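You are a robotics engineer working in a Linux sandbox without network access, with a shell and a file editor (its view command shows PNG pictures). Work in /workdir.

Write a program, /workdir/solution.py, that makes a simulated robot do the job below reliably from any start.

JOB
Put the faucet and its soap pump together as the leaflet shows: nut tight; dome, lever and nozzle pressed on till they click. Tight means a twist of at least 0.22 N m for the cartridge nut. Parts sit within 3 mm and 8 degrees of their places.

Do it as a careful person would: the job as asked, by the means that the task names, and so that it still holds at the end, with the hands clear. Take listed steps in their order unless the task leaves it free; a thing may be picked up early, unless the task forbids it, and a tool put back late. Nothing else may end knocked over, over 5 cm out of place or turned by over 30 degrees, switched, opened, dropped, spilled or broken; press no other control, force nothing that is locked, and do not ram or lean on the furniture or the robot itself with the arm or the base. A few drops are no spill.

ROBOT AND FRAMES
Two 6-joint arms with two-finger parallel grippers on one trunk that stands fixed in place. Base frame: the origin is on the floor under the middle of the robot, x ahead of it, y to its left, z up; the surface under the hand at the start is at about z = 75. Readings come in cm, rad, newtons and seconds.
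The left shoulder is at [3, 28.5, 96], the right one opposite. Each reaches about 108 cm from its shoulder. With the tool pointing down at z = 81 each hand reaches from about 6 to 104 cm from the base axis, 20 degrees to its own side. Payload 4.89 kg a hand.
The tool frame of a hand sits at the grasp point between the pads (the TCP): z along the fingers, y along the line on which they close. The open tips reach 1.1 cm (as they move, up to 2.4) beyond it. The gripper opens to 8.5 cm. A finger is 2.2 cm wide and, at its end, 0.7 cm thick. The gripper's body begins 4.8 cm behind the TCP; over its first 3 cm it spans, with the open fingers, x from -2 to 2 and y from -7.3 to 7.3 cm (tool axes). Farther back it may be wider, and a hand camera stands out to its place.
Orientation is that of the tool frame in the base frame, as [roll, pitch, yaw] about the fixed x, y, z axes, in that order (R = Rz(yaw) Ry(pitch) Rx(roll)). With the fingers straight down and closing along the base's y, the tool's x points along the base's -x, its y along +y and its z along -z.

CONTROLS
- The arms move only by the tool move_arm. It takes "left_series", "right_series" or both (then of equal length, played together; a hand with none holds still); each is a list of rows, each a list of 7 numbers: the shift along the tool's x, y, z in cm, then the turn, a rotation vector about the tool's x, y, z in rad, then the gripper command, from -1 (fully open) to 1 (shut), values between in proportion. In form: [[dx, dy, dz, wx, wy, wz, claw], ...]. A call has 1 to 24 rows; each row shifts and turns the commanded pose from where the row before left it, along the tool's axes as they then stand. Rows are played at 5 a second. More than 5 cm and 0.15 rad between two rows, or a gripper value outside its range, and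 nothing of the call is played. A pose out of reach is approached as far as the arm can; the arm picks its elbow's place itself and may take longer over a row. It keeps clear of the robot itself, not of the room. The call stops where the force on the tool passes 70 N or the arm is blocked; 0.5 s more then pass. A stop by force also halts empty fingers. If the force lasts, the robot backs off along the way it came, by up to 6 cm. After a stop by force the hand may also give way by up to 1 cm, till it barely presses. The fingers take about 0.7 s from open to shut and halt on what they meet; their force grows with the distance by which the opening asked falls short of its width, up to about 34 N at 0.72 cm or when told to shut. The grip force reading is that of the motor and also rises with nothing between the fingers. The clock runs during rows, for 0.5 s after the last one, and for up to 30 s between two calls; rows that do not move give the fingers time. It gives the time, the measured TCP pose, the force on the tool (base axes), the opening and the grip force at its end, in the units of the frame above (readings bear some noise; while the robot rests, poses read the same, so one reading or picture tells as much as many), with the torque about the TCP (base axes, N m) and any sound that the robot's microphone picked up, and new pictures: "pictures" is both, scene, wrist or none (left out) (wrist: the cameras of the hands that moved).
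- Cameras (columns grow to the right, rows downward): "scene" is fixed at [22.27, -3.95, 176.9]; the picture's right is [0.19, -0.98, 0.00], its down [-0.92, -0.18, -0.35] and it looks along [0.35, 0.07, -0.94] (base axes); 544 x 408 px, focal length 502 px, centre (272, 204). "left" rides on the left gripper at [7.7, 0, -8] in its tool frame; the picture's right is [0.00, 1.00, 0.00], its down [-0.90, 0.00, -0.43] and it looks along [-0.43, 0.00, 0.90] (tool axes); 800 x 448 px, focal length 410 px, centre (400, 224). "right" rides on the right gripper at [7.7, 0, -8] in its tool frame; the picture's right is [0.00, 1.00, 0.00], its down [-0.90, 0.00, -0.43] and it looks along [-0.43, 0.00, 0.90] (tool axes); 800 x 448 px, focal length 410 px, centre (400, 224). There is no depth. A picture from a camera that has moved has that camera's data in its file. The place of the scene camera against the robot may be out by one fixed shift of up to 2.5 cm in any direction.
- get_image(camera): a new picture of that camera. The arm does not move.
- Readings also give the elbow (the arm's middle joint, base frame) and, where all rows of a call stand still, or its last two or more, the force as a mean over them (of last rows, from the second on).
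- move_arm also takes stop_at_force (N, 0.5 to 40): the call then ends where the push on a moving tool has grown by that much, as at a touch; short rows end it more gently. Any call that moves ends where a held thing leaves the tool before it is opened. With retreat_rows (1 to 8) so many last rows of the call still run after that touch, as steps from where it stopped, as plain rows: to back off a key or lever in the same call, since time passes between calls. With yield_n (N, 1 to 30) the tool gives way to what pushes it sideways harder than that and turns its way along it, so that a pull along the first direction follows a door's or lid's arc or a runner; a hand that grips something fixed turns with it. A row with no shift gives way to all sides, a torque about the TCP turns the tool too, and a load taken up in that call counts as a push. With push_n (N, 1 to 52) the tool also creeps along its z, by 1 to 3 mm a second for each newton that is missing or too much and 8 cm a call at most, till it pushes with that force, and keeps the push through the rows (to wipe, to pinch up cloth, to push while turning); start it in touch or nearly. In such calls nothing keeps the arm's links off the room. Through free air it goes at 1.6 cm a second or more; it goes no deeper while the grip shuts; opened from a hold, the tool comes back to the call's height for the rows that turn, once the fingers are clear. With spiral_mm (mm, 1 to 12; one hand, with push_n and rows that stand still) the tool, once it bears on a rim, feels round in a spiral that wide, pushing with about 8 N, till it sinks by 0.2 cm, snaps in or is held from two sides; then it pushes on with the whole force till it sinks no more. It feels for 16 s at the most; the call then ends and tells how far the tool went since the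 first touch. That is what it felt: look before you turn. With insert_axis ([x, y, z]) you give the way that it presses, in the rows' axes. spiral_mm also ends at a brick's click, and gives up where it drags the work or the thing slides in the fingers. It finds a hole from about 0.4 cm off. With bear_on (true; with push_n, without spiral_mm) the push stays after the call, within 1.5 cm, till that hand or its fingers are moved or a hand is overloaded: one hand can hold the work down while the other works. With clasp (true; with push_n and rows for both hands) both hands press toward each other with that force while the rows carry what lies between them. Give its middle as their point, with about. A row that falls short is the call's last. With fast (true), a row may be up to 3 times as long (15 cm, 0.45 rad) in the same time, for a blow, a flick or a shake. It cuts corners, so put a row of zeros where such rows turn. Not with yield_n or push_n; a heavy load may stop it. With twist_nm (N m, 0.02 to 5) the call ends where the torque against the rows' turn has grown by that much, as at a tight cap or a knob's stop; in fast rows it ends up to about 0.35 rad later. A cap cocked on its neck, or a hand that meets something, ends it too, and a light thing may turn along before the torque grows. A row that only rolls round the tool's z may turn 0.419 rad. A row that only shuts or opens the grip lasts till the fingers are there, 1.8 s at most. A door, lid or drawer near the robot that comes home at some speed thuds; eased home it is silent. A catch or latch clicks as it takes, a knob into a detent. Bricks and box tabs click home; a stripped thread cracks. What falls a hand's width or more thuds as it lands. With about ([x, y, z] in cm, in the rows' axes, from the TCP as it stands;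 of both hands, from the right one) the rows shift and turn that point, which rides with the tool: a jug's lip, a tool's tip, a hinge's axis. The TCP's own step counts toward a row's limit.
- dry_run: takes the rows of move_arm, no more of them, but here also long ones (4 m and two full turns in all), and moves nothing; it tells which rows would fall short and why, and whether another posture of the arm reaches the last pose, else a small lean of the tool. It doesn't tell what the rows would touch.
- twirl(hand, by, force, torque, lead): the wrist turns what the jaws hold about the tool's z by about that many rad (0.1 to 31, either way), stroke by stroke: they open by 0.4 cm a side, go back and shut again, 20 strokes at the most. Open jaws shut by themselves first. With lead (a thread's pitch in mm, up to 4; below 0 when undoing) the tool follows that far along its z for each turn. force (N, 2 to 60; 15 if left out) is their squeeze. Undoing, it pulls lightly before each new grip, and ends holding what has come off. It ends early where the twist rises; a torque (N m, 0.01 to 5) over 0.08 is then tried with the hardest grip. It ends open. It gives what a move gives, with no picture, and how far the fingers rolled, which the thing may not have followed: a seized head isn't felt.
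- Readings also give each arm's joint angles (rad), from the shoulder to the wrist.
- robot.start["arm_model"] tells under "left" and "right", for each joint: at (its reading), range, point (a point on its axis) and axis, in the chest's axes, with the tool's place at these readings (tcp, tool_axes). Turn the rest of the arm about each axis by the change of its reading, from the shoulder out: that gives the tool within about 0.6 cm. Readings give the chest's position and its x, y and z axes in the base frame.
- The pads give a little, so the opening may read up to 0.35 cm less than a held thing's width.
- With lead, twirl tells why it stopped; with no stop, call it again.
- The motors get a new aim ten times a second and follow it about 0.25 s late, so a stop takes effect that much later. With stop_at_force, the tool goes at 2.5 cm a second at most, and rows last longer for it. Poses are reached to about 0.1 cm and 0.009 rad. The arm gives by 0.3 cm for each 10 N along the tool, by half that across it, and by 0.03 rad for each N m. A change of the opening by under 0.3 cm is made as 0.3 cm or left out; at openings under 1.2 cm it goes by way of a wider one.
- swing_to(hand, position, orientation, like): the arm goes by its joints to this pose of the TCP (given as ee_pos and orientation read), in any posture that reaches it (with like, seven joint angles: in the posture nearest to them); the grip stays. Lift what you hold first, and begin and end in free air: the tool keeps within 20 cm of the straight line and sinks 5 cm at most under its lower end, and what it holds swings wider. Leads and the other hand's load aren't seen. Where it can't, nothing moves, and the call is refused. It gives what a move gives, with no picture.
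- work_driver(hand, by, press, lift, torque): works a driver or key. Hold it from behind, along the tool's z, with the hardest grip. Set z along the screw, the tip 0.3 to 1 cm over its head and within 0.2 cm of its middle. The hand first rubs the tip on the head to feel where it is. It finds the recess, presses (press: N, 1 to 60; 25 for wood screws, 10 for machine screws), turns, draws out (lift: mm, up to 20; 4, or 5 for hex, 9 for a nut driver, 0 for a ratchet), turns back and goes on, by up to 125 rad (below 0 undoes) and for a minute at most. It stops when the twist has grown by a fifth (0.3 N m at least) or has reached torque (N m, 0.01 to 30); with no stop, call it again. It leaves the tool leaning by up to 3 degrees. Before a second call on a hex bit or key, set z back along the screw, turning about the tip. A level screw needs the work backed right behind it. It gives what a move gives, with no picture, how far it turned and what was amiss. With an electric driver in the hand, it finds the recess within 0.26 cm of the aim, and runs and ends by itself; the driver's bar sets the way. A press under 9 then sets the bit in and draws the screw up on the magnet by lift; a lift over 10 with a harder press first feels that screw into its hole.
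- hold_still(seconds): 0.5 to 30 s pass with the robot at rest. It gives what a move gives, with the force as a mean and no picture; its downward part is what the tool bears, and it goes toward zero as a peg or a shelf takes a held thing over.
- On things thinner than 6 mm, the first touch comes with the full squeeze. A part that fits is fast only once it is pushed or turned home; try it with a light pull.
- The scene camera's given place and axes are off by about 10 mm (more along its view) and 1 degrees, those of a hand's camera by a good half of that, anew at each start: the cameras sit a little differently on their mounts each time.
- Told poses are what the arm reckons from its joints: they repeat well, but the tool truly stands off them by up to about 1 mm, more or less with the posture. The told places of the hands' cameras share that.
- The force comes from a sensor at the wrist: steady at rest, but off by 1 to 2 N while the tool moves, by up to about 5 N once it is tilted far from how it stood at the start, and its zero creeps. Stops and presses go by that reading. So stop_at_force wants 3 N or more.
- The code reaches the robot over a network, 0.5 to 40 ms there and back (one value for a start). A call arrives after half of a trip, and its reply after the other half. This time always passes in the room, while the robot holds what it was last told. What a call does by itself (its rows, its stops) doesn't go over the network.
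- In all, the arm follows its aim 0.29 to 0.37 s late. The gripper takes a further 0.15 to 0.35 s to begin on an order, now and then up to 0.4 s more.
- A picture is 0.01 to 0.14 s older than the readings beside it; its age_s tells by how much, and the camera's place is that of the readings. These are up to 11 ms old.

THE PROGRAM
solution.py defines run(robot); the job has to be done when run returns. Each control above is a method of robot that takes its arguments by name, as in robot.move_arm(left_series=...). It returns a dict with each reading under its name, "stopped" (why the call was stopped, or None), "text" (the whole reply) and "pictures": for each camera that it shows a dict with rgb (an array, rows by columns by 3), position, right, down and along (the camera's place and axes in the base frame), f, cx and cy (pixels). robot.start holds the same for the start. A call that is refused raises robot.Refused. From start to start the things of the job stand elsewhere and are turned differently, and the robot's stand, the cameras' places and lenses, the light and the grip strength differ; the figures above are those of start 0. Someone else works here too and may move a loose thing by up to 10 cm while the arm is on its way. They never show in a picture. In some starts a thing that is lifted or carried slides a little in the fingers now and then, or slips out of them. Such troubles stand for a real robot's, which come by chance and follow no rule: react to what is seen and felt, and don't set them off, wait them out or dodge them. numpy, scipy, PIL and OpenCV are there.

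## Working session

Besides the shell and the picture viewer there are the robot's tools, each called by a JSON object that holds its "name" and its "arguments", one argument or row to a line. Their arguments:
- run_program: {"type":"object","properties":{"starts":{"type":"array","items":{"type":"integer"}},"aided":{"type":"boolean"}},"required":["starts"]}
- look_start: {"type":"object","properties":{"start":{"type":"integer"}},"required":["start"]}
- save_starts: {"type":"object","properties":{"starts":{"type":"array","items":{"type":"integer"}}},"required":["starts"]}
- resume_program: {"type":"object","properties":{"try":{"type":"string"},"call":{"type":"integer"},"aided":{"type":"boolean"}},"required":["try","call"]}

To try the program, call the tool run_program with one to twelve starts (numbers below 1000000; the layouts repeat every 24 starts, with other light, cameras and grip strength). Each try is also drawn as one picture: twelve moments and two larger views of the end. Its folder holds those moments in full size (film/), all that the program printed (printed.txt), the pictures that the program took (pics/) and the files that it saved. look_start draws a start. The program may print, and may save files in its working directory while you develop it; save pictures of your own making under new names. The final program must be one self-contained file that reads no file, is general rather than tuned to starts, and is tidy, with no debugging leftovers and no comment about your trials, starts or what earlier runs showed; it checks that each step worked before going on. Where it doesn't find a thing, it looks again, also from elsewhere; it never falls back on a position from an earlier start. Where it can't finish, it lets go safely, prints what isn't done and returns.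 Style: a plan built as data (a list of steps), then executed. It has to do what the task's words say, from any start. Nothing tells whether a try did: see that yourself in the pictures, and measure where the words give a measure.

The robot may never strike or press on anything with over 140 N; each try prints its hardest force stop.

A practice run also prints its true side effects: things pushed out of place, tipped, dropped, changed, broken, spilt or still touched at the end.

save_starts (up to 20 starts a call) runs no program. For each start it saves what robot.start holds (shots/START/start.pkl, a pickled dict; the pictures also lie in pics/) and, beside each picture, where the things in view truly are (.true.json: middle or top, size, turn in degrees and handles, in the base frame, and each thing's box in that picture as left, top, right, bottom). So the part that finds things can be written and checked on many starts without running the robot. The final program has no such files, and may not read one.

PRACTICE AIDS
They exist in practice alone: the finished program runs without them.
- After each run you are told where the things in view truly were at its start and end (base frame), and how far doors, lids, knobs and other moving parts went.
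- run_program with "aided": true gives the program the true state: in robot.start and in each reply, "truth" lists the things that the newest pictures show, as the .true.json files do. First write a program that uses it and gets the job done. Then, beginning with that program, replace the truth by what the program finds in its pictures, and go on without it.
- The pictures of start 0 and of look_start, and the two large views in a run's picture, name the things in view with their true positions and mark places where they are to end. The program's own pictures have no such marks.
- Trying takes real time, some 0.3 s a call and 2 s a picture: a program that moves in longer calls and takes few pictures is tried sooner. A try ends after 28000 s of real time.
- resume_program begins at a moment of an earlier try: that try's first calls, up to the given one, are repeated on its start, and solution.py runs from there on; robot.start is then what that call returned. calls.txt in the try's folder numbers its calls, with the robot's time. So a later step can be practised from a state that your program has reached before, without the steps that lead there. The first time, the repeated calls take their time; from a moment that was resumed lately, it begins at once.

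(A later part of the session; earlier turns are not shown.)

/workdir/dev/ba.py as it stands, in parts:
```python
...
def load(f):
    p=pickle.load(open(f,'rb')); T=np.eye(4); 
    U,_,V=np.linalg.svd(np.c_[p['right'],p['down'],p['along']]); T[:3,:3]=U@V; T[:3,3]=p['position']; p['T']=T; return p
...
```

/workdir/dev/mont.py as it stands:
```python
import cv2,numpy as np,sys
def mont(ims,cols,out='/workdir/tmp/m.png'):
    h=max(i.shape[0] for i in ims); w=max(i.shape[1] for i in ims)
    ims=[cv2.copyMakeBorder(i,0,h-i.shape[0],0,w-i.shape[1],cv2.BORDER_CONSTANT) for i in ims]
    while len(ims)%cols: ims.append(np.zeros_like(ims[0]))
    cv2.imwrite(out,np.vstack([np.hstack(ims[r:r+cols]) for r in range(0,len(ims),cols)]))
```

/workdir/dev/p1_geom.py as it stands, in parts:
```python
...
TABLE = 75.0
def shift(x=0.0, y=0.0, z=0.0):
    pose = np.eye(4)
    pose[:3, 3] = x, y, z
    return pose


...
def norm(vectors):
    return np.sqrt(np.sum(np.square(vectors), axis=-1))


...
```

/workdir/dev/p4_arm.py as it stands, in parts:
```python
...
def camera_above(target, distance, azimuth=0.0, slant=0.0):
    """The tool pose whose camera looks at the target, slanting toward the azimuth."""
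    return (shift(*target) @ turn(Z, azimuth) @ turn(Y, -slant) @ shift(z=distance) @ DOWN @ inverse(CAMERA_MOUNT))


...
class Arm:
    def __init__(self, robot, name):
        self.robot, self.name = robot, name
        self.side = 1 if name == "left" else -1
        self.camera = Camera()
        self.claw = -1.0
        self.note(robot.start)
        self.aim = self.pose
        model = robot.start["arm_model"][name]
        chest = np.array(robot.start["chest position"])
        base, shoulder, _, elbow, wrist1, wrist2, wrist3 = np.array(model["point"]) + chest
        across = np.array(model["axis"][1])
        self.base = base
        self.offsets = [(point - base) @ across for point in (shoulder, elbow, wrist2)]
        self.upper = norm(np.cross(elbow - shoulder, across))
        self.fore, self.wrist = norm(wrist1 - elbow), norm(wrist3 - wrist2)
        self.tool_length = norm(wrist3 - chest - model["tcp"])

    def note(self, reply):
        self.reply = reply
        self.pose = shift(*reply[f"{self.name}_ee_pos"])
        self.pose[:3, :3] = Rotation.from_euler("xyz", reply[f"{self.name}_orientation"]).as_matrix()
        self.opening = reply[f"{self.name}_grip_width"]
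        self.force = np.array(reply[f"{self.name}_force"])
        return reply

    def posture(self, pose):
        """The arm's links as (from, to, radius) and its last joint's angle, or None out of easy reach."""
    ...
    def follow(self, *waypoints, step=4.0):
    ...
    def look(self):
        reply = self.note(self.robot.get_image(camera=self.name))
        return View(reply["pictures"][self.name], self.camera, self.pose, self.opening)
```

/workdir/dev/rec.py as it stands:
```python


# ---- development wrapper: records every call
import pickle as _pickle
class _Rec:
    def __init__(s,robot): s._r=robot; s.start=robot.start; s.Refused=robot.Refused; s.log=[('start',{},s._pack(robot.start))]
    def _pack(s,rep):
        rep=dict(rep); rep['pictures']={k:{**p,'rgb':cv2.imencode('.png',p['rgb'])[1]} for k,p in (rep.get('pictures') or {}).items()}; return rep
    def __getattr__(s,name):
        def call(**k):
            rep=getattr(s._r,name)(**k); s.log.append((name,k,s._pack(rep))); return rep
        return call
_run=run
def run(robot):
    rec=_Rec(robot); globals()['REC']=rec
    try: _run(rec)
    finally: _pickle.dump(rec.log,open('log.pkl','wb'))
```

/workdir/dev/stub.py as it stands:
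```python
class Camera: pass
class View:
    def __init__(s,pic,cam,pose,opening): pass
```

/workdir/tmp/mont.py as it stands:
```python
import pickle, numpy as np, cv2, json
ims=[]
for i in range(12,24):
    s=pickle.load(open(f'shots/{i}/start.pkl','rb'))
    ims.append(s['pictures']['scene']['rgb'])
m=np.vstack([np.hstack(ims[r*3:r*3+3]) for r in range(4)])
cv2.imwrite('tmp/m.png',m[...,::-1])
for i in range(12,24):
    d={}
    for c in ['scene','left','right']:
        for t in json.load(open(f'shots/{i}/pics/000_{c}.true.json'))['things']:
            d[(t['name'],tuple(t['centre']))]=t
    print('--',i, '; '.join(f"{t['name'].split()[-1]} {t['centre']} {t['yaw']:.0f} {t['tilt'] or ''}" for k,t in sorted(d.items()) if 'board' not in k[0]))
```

{"name": "run_program", "arguments": {
  "starts": [2],
  "aided": true
}}

```text
start 2: the program crashed; ended at 10 s after 4 calls; force stops 0; side effects: none; picture: runs/007_start2/film.png
truly, at the start (base frame, cm): bearing ring middle [82.4, 7.3, 75.4], turned 26.0 degrees; bearing ring middle [93.3, 24.4, 75.4], turned -3.0 degrees; swivel spout middle [86.9, 5.4, 77.9], turned 139.0 degrees; faucet cartridge middle [77.6, 29.6, 78.2], turned 85.0 degrees; soap pump middle [65.7, 0.2, 77.9], turned -133.0 degrees; cartridge nut middle [85.5, 28.8, 75.9], turned 57.0 degrees; dome cover middle [63.7, 23.5, 76.3], turned -22.0 degrees; faucet lever middle [73.8, 38.4, 76.9], turned 108.0 degrees; pump nozzle middle [80.4, -21.0, 76.2], turned 160.0 degrees; faucet leaflet middle [45.2, 0.0, 88.3], turned 91.0 degrees; pump block middle [68.0, -20.5, 76.0], turned 90.0 degrees
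truly, at the end (base frame, cm): bearing ring middle [82.4, 7.3, 75.4], turned 26.0 degrees; bearing ring middle [93.3, 24.4, 75.4], turned -3.0 degrees; swivel spout middle [86.9, 5.4, 77.9], turned 139.0 degrees; faucet cartridge middle [77.6, 29.6, 78.2], turned 85.0 degrees; soap pump middle [65.7, 0.2, 77.9], turned -133.0 degrees; cartridge nut middle [85.5, 28.8, 75.9], turned 57.0 degrees; dome cover middle [63.7, 23.5, 76.3], turned -22.0 degrees; faucet lever middle [73.8, 38.4, 76.9], turned 108.0 degrees; pump nozzle middle [80.4, -21.0, 76.2], turned 160.0 degrees; faucet leaflet middle [45.2, 0.0, 88.3], turned 91.0 degrees; pump block middle [68.0, -20.5, 76.0], turned 90.0 degrees
-0.1341555556991801 [0.134, -0.026, 0.0, 1.744, 1.717, 1.571, 0.134] [  3.52268033  41.63321444 138.43671688] [4.81, 41.49, 138.49]
0.13229493289485675 [0.133, -0.038, 0.0, 1.597, 1.56, 1.569, 0.133] [  1.30468693 -41.91985899 138.2459588 ] [4.31, -41.5, 138.5]
Traceback (most recent call last):
  File "solution.py", line 412, in run
    try: _run(rec)
         ~~~~^^^^^
  File "solution.py", line 395, in run
    a.follow(P); a.look()
                 ~~~~~~^^
  File "solution.py", line 385, in look
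    reply = self.note(self.robot.get_image(camera=self.name))
  File "solution.py", line 316, in note
    self.pose = shift(*reply[f"{self.name}_ee_pos"])
                       ~~~~~^^^^^^^^^^^^^^^^^^^^^^^
KeyError: 'left_ee_pos'
```

```bash
cd /workdir; python3 - <<'E'
s=open('dev/p4_arm.py').read()
s=s.replace("""        self.fore, self.wrist = norm(wrist1 - elbow), norm(wrist3 - wrist2)
        self.tool_length = norm(wrist3 - chest - model["tcp"])
""","""        self.fore, self.wrist = norm(wrist1 - elbow), abs((wrist3 - wrist2) @ model["axis"][5])
        self.tool_length = abs((model["tcp"] + chest - wrist2) @ model["axis"][6])
""")
s=s.replace("""        reply = self.note(self.robot.get_image(camera=self.name))
        return View(reply["pictures"][self.name], self.camera, self.pose, self.opening)""","""        picture = self.robot.get_image(camera=self.name)["pictures"][self.name]
        return View(picture, self.camera, self.pose, self.opening)""")
open('dev/p4_arm.py','w').write(s)
E
cat dev/p1_geom.py dev/p2_models.py dev/stub.py dev/p4_arm.py > solution.py; cat >> solution.py <<'E'
def run(robot):
    arms=[Arm(robot,'left'),Arm(robot,'right')]
    for a in arms:
        a.follow(shift(z=max(0,108-a.pose[2,3]))@a.pose, camera_above((50,a.side*36,TABLE),43,a.side*np.pi/2))
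    for a in arms:
        for x,y in ((50,12),(76,12),(76,36),(50,36)):
            P=camera_above((x,a.side*y,TABLE),43,a.side*np.pi/2)
            a.follow(P); a.look()
            links,roll=a.posture(a.pose); print((a.pose-P)[:3,3].round(2),round(roll,3),a.reply[a.name+'_joint angles'][6],links[1][0].round(1),a.reply[a.name+'_elbow'],file=open('o.txt','a'))
E
cat dev/rec.py >> solution.py
```

```text
(no output)
```

{"name": "run_program", "arguments": {
  "starts": [2],
  "aided": true
}}

```text
start 2: the program ran to its end; ended at 26 s after 18 calls; force stops 0; side effects: none; picture: runs/008_start2/film.png
truly, at the start (base frame, cm): bearing ring middle [82.4, 7.3, 75.4], turned 26.0 degrees; bearing ring middle [93.3, 24.4, 75.4], turned -3.0 degrees; swivel spout middle [86.9, 5.4, 77.9], turned 139.0 degrees; faucet cartridge middle [77.6, 29.6, 78.2], turned 85.0 degrees; soap pump middle [65.7, 0.2, 77.9], turned -133.0 degrees; cartridge nut middle [85.5, 28.8, 75.9], turned 57.0 degrees; dome cover middle [63.7, 23.5, 76.3], turned -22.0 degrees; faucet lever middle [73.8, 38.4, 76.9], turned 108.0 degrees; pump nozzle middle [80.4, -21.0, 76.2], turned 160.0 degrees; faucet leaflet middle [45.2, 0.0, 88.3], turned 91.0 degrees; pump block middle [68.0, -20.5, 76.0], turned 90.0 degrees
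truly, at the end (base frame, cm): bearing ring middle [82.4, 7.3, 75.4], turned 26.0 degrees; bearing ring middle [93.3, 24.4, 75.4], turned -3.0 degrees; swivel spout middle [86.9, 5.4, 77.9], turned 139.0 degrees; faucet cartridge middle [77.6, 29.6, 78.2], turned 85.0 degrees; soap pump middle [65.7, 0.2, 77.9], turned -133.0 degrees; cartridge nut middle [85.5, 28.8, 75.9], turned 57.0 degrees; dome cover middle [63.7, 23.5, 76.3], turned -22.0 degrees; faucet lever middle [73.8, 38.4, 76.9], turned 108.0 degrees; pump nozzle middle [80.4, -21.0, 76.2], turned 160.0 degrees; kick board clip middle [71.2, 50.5, 75.7], turned 90.0 degrees; pump block middle [68.0, -20.5, 76.0], turned 90.0 degrees; oak kick board middle [77.0, 59.9, 80.4], turned 0.0 degrees
```

```bash
cd /workdir; cat runs/008_start2/o.txt; python3 -c "
import sys,glob; sys.path.insert(0,'dev')
from mont import *
mont([cv2.imread(f) for f in sorted(glob.glob('runs/008_start2/pics/*.png'))[3:]],2)"
```

```text
[-0.07  0.   -0.04] -1.637 1.635 [  2.7  41.5 138.4] [2.78, 41.49, 138.39]
[-0.1   0.03 -0.03] -1.61 1.609 [ 27.4  40.5 132.7] [27.4, 40.5, 132.7]
[-0.06  0.05  0.01] -1.233 1.232 [ 25.4  47.4 133.5] [25.42, 47.39, 133.42]
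[-0.02  0.01 -0.05] -1.043 1.044 [  1.2  38.7 138.1] [1.19, 38.69, 138.1]
[-0.02  0.02 -0.04] 1.637 1.637 [  2.8 -41.5 138.4] [2.8, -41.49, 138.41]
[-0.01 -0.   -0.07] 1.611 1.611 [ 27.5 -40.5 132.6] [27.5, -40.5, 132.58]
[-0.09 -0.04  0.04] 1.234 1.236 [ 25.3 -47.3 133.5] [25.29, -47.29, 133.49]
[-0.02 -0.01 -0.01] 1.044 1.045 [  1.2 -38.7 138.1] [1.09, -38.71, 138.09]
```

View /workdir/tmp/m.png

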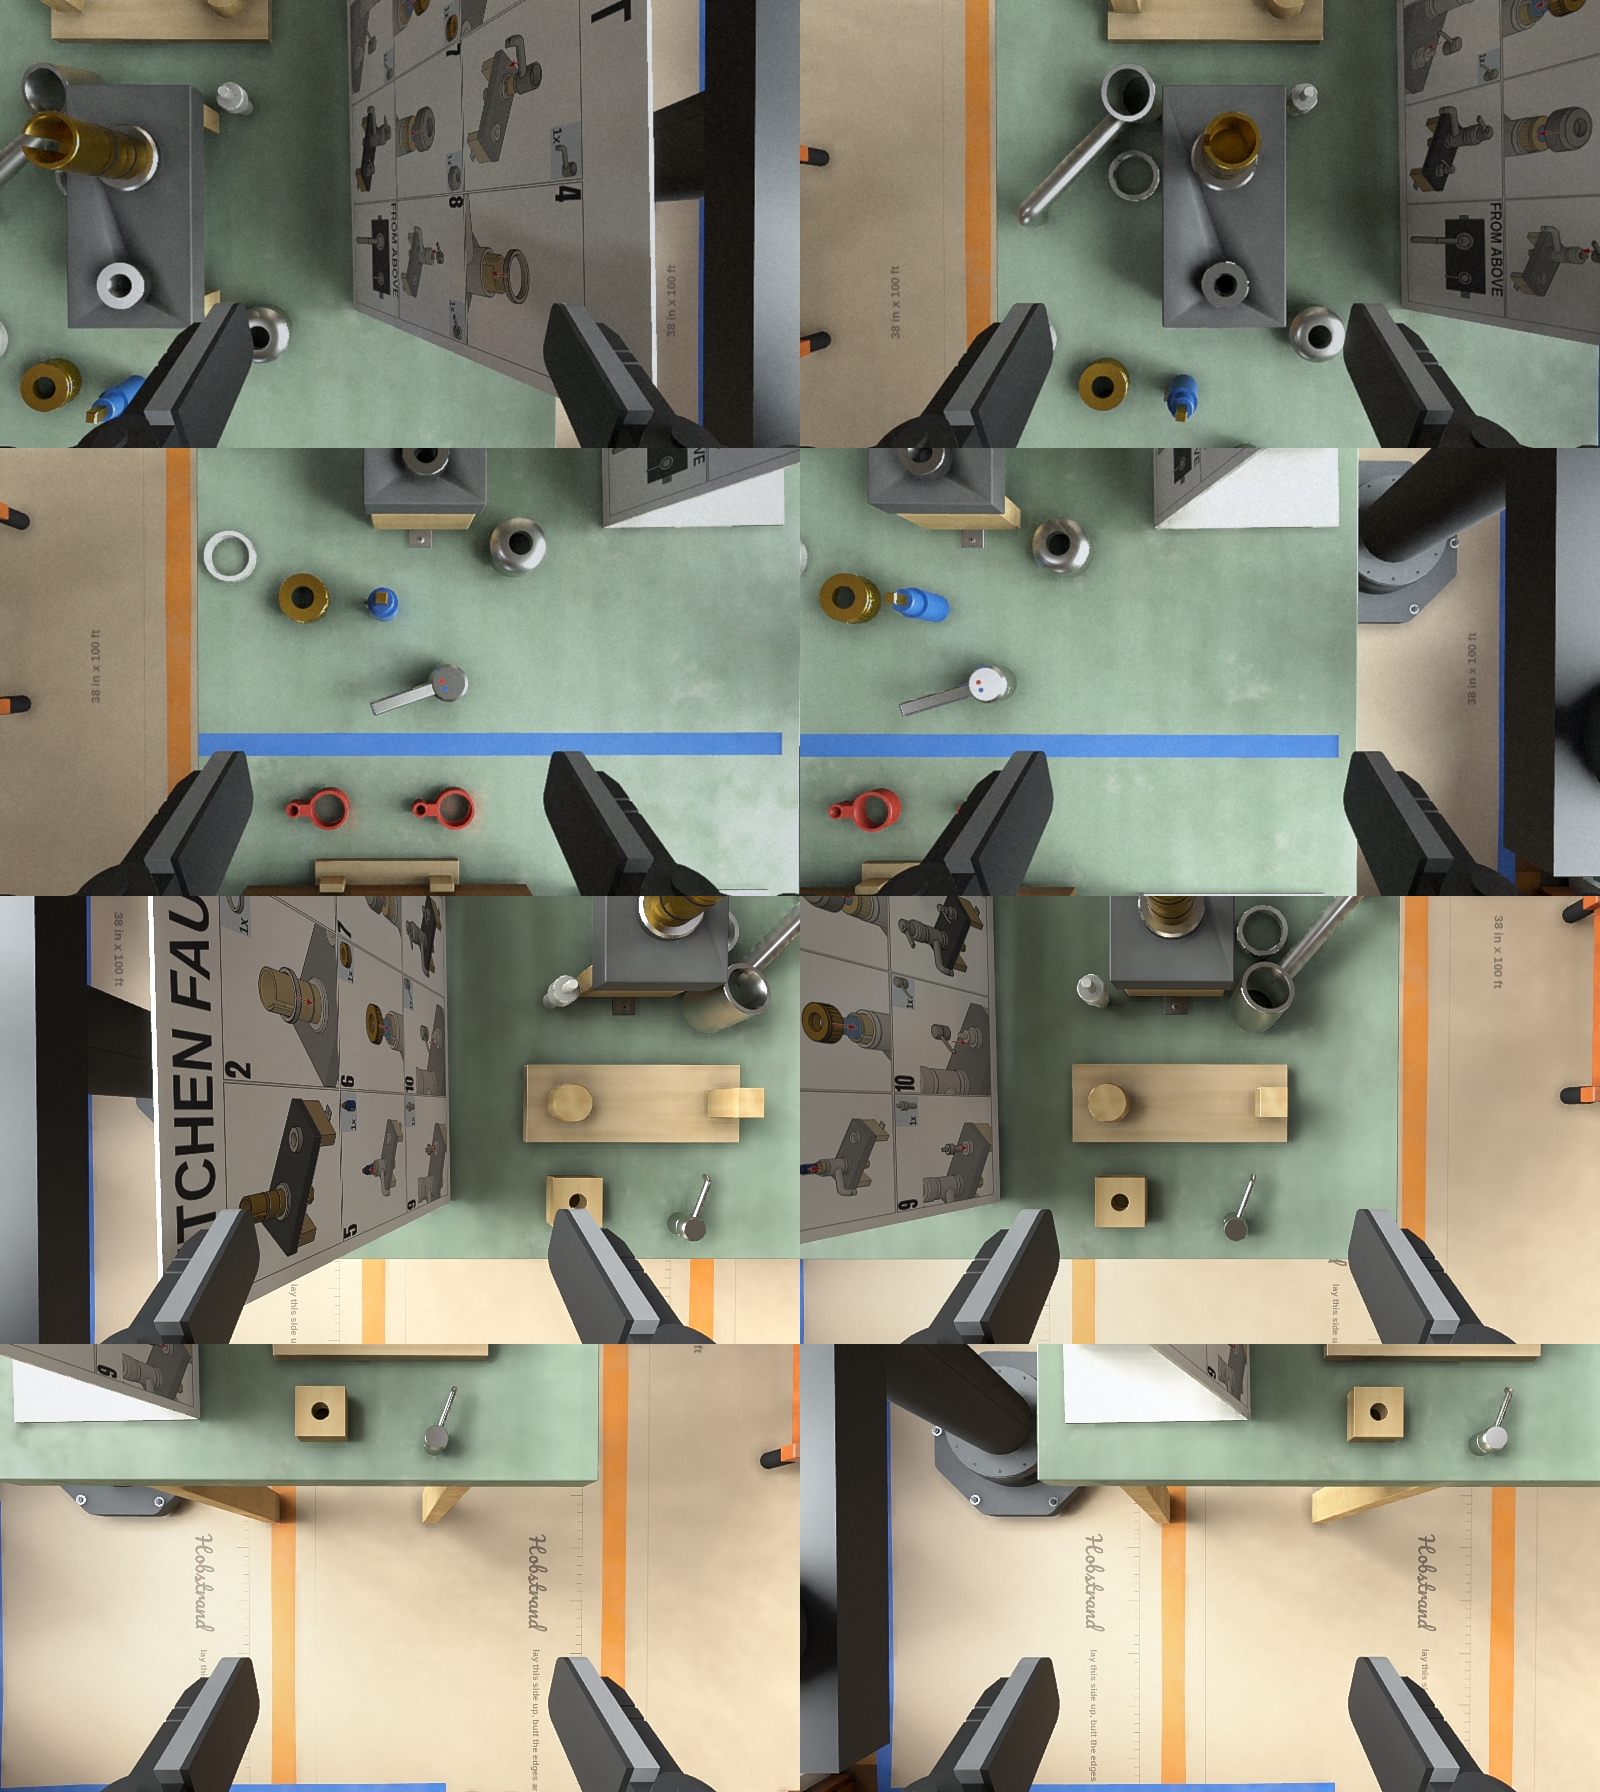

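```bash
cd /workdir; cat > tmp/col.py <<'E'
import pickle,numpy as np,cv2,json
rows=[]
for i in range(24):
    s=pickle.load(open(f'shots/{i}/start.pkl','rb')); o=f'{i:2d} '
    for c in('left','right'):
        p=s['pictures'][c]; im=cv2.GaussianBlur(p['rgb'].astype(np.float32),(0,0),1.5); l=np.log(im+8)
        g=l[...,1]-(l[...,0]+l[...,2])/2; w=l[...,0]-l[...,2]
        m=(g>.07)&(g<.35)&(abs(w)<.3)&(im[...,1]>60)
        fin=(np.median(g[380:420,600:640]),np.median(w[380:420,600:640]))
        noise=np.median(abs(p['rgb'].astype(np.float32)-im)[m])
        o+=f'| {m.mean():.2f} g {np.percentile(g[m],[10,50,90]).round(2)} w {np.percentile(w[m],[10,50,90]).round(2)} G {np.percentile(im[...,1][m],[5,50,95]).round()} n{noise:.1f} '
        if i in(3,7,13,15,17,20,22,23): rows.append(cv2.resize(p['rgb'][...,::-1],None,fx=.5,fy=.5,interpolation=cv2.INTER_AREA))
    print(o)
import sys; sys.path.insert(0,'dev')
from mont import mont
mont(rows,4)
E
python3 tmp/col.py
```

```text
 0 | 0.41 g [0.09 0.14 0.15] w [-0.12 -0.11 -0.04] G [ 78. 196. 248.] n0.6 | 0.47 g [0.1  0.13 0.14] w [0.02 0.03 0.05] G [ 71. 167. 216.] n1.4 
 1 | 0.29 g [0.08 0.1  0.11] w [-0.01  0.01  0.02] G [ 86. 159. 211.] n0.5 | 0.36 g [0.09 0.11 0.13] w [-0.06 -0.05 -0.03] G [107. 184. 241.] n0.8 
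 2 | 0.51 g [0.11 0.13 0.15] w [-0.02 -0.01  0.06] G [ 68. 161. 191.] n1.6 | 0.22 g [0.11 0.13 0.14] w [0.01 0.04 0.09] G [ 88. 140. 213.] n0.8 
 3 | 0.32 g [0.09 0.14 0.15] w [0.05 0.07 0.14] G [ 72. 164. 238.] n1.0 | 0.40 g [0.09 0.13 0.16] w [-0.    0.03  0.11] G [ 80. 190. 254.] n1.0 
 4 | 0.17 g [0.08 0.11 0.12] w [0.03 0.05 0.09] G [ 64. 120. 228.] n1.1 | 0.37 g [0.08 0.1  0.11] w [0.04 0.05 0.08] G [ 68. 177. 216.] n1.3 
 5 | 0.38 g [0.11 0.13 0.15] w [0.07 0.09 0.13] G [ 70. 165. 198.] n0.8 | 0.42 g [0.09 0.12 0.14] w [0.12 0.14 0.2 ] G [ 70. 170. 226.] n1.2 
 6 | 0.43 g [0.09 0.12 0.13] w [-0.04 -0.02  0.06] G [ 82. 159. 224.] n1.5 | 0.43 g [0.1  0.13 0.15] w [-0.08 -0.06  0.04] G [ 89. 185. 243.] n0.6 
 7 | 0.29 g [0.09 0.11 0.12] w [-0.03 -0.02  0.04] G [ 82. 166. 216.] n0.7 | 0.47 g [0.09 0.11 0.12] w [-0.09 -0.06  0.  ] G [ 81. 178. 214.] n0.7 
 8 | 0.34 g [0.09 0.1  0.12] w [-0.06 -0.03 -0.01] G [ 81. 130. 233.] n1.5 | 0.37 g [0.08 0.11 0.12] w [0.02 0.04 0.06] G [ 83. 151. 248.] n0.7 
 9 | 0.50 g [0.11 0.12 0.14] w [-0.03 -0.01  0.03] G [108. 162. 199.] n0.5 | 0.30 g [0.11 0.13 0.14] w [0.   0.02 0.06] G [ 95. 148. 177.] n0.8 
10 | 0.25 g [0.11 0.13 0.14] w [-0.03 -0.01  0.03] G [ 79. 146. 207.] n0.8 | 0.47 g [0.08 0.1  0.12] w [0.   0.02 0.07] G [ 88. 177. 211.] n0.8 
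11 | 0.24 g [0.1  0.12 0.14] w [0.05 0.07 0.13] G [ 76. 151. 222.] n1.5 | 0.43 g [0.1  0.13 0.15] w [-0.03 -0.01  0.04] G [ 87. 200. 253.] n1.0 
12 | 0.19 g [0.09 0.1  0.11] w [0.1  0.12 0.17] G [ 77. 210. 249.] n1.1 | 0.43 g [0.08 0.1  0.11] w [0.12 0.14 0.17] G [ 72. 159. 205.] n0.7 
13 | 0.30 g [0.09 0.11 0.13] w [-0.02 -0.    0.03] G [ 84. 154. 233.] n1.1 | 0.51 g [0.1  0.12 0.14] w [0.03 0.05 0.08] G [ 79. 138. 195.] n0.6 
14 | 0.28 g [0.1  0.12 0.14] w [-0.    0.02  0.06] G [ 81. 145. 218.] n1.4 | 0.51 g [0.09 0.12 0.14] w [-0.06 -0.05  0.01] G [104. 197. 254.] n0.7 
15 | 0.34 g [0.09 0.12 0.13] w [-0.03 -0.01  0.03] G [ 88. 165. 213.] n0.9 | 0.44 g [0.08 0.1  0.12] w [0.01 0.03 0.09] G [ 79. 164. 208.] n1.0 
16 | 0.36 g [0.09 0.1  0.11] w [-0.01  0.    0.03] G [ 88. 173. 204.] n0.6 | 0.42 g [0.08 0.1  0.11] w [0.04 0.06 0.11] G [ 89. 177. 214.] n1.1 
17 | 0.39 g [0.1  0.12 0.13] w [-0.16 -0.15 -0.11] G [ 99. 206. 254.] n1.1 | 0.39 g [0.09 0.12 0.14] w [-0.11 -0.09 -0.05] G [ 99. 197. 242.] n1.1 
18 | 0.41 g [0.1  0.14 0.15] w [-0.    0.01  0.04] G [ 81. 160. 227.] n0.7 | 0.41 g [0.11 0.13 0.14] w [0.09 0.1  0.13] G [ 87. 161. 231.] n1.0 
19 | 0.25 g [0.09 0.12 0.13] w [-0.1  -0.05 -0.  ] G [ 68. 132. 229.] n0.6 | 0.53 g [0.09 0.12 0.13] w [-0.09 -0.06 -0.01] G [ 78. 164. 224.] n1.2 
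20 | 0.34 g [0.1  0.12 0.13] w [-0.02 -0.    0.02] G [ 83. 175. 224.] n1.3 | 0.50 g [0.1  0.12 0.14] w [0.01 0.02 0.04] G [ 88. 176. 223.] n0.6 
21 | 0.35 g [0.09 0.11 0.12] w [-0.02 -0.01  0.01] G [ 86. 163. 215.] n0.9 | 0.39 g [0.09 0.11 0.13] w [-0.07 -0.06 -0.03] G [ 93. 192. 229.] n1.6 
22 | 0.13 g [0.08 0.1  0.13] w [-0.01  0.01  0.08] G [ 62. 158. 208.] n1.0 | 0.34 g [0.09 0.11 0.14] w [-0.02 -0.01  0.01] G [ 67. 159. 197.] n0.6 
23 | 0.23 g [0.09 0.11 0.14] w [0.01 0.02 0.06] G [ 67. 161. 212.] n1.0 | 0.38 g [0.09 0.13 0.15] w [0.03 0.05 0.08] G [ 76. 174. 241.] n1.0 
```

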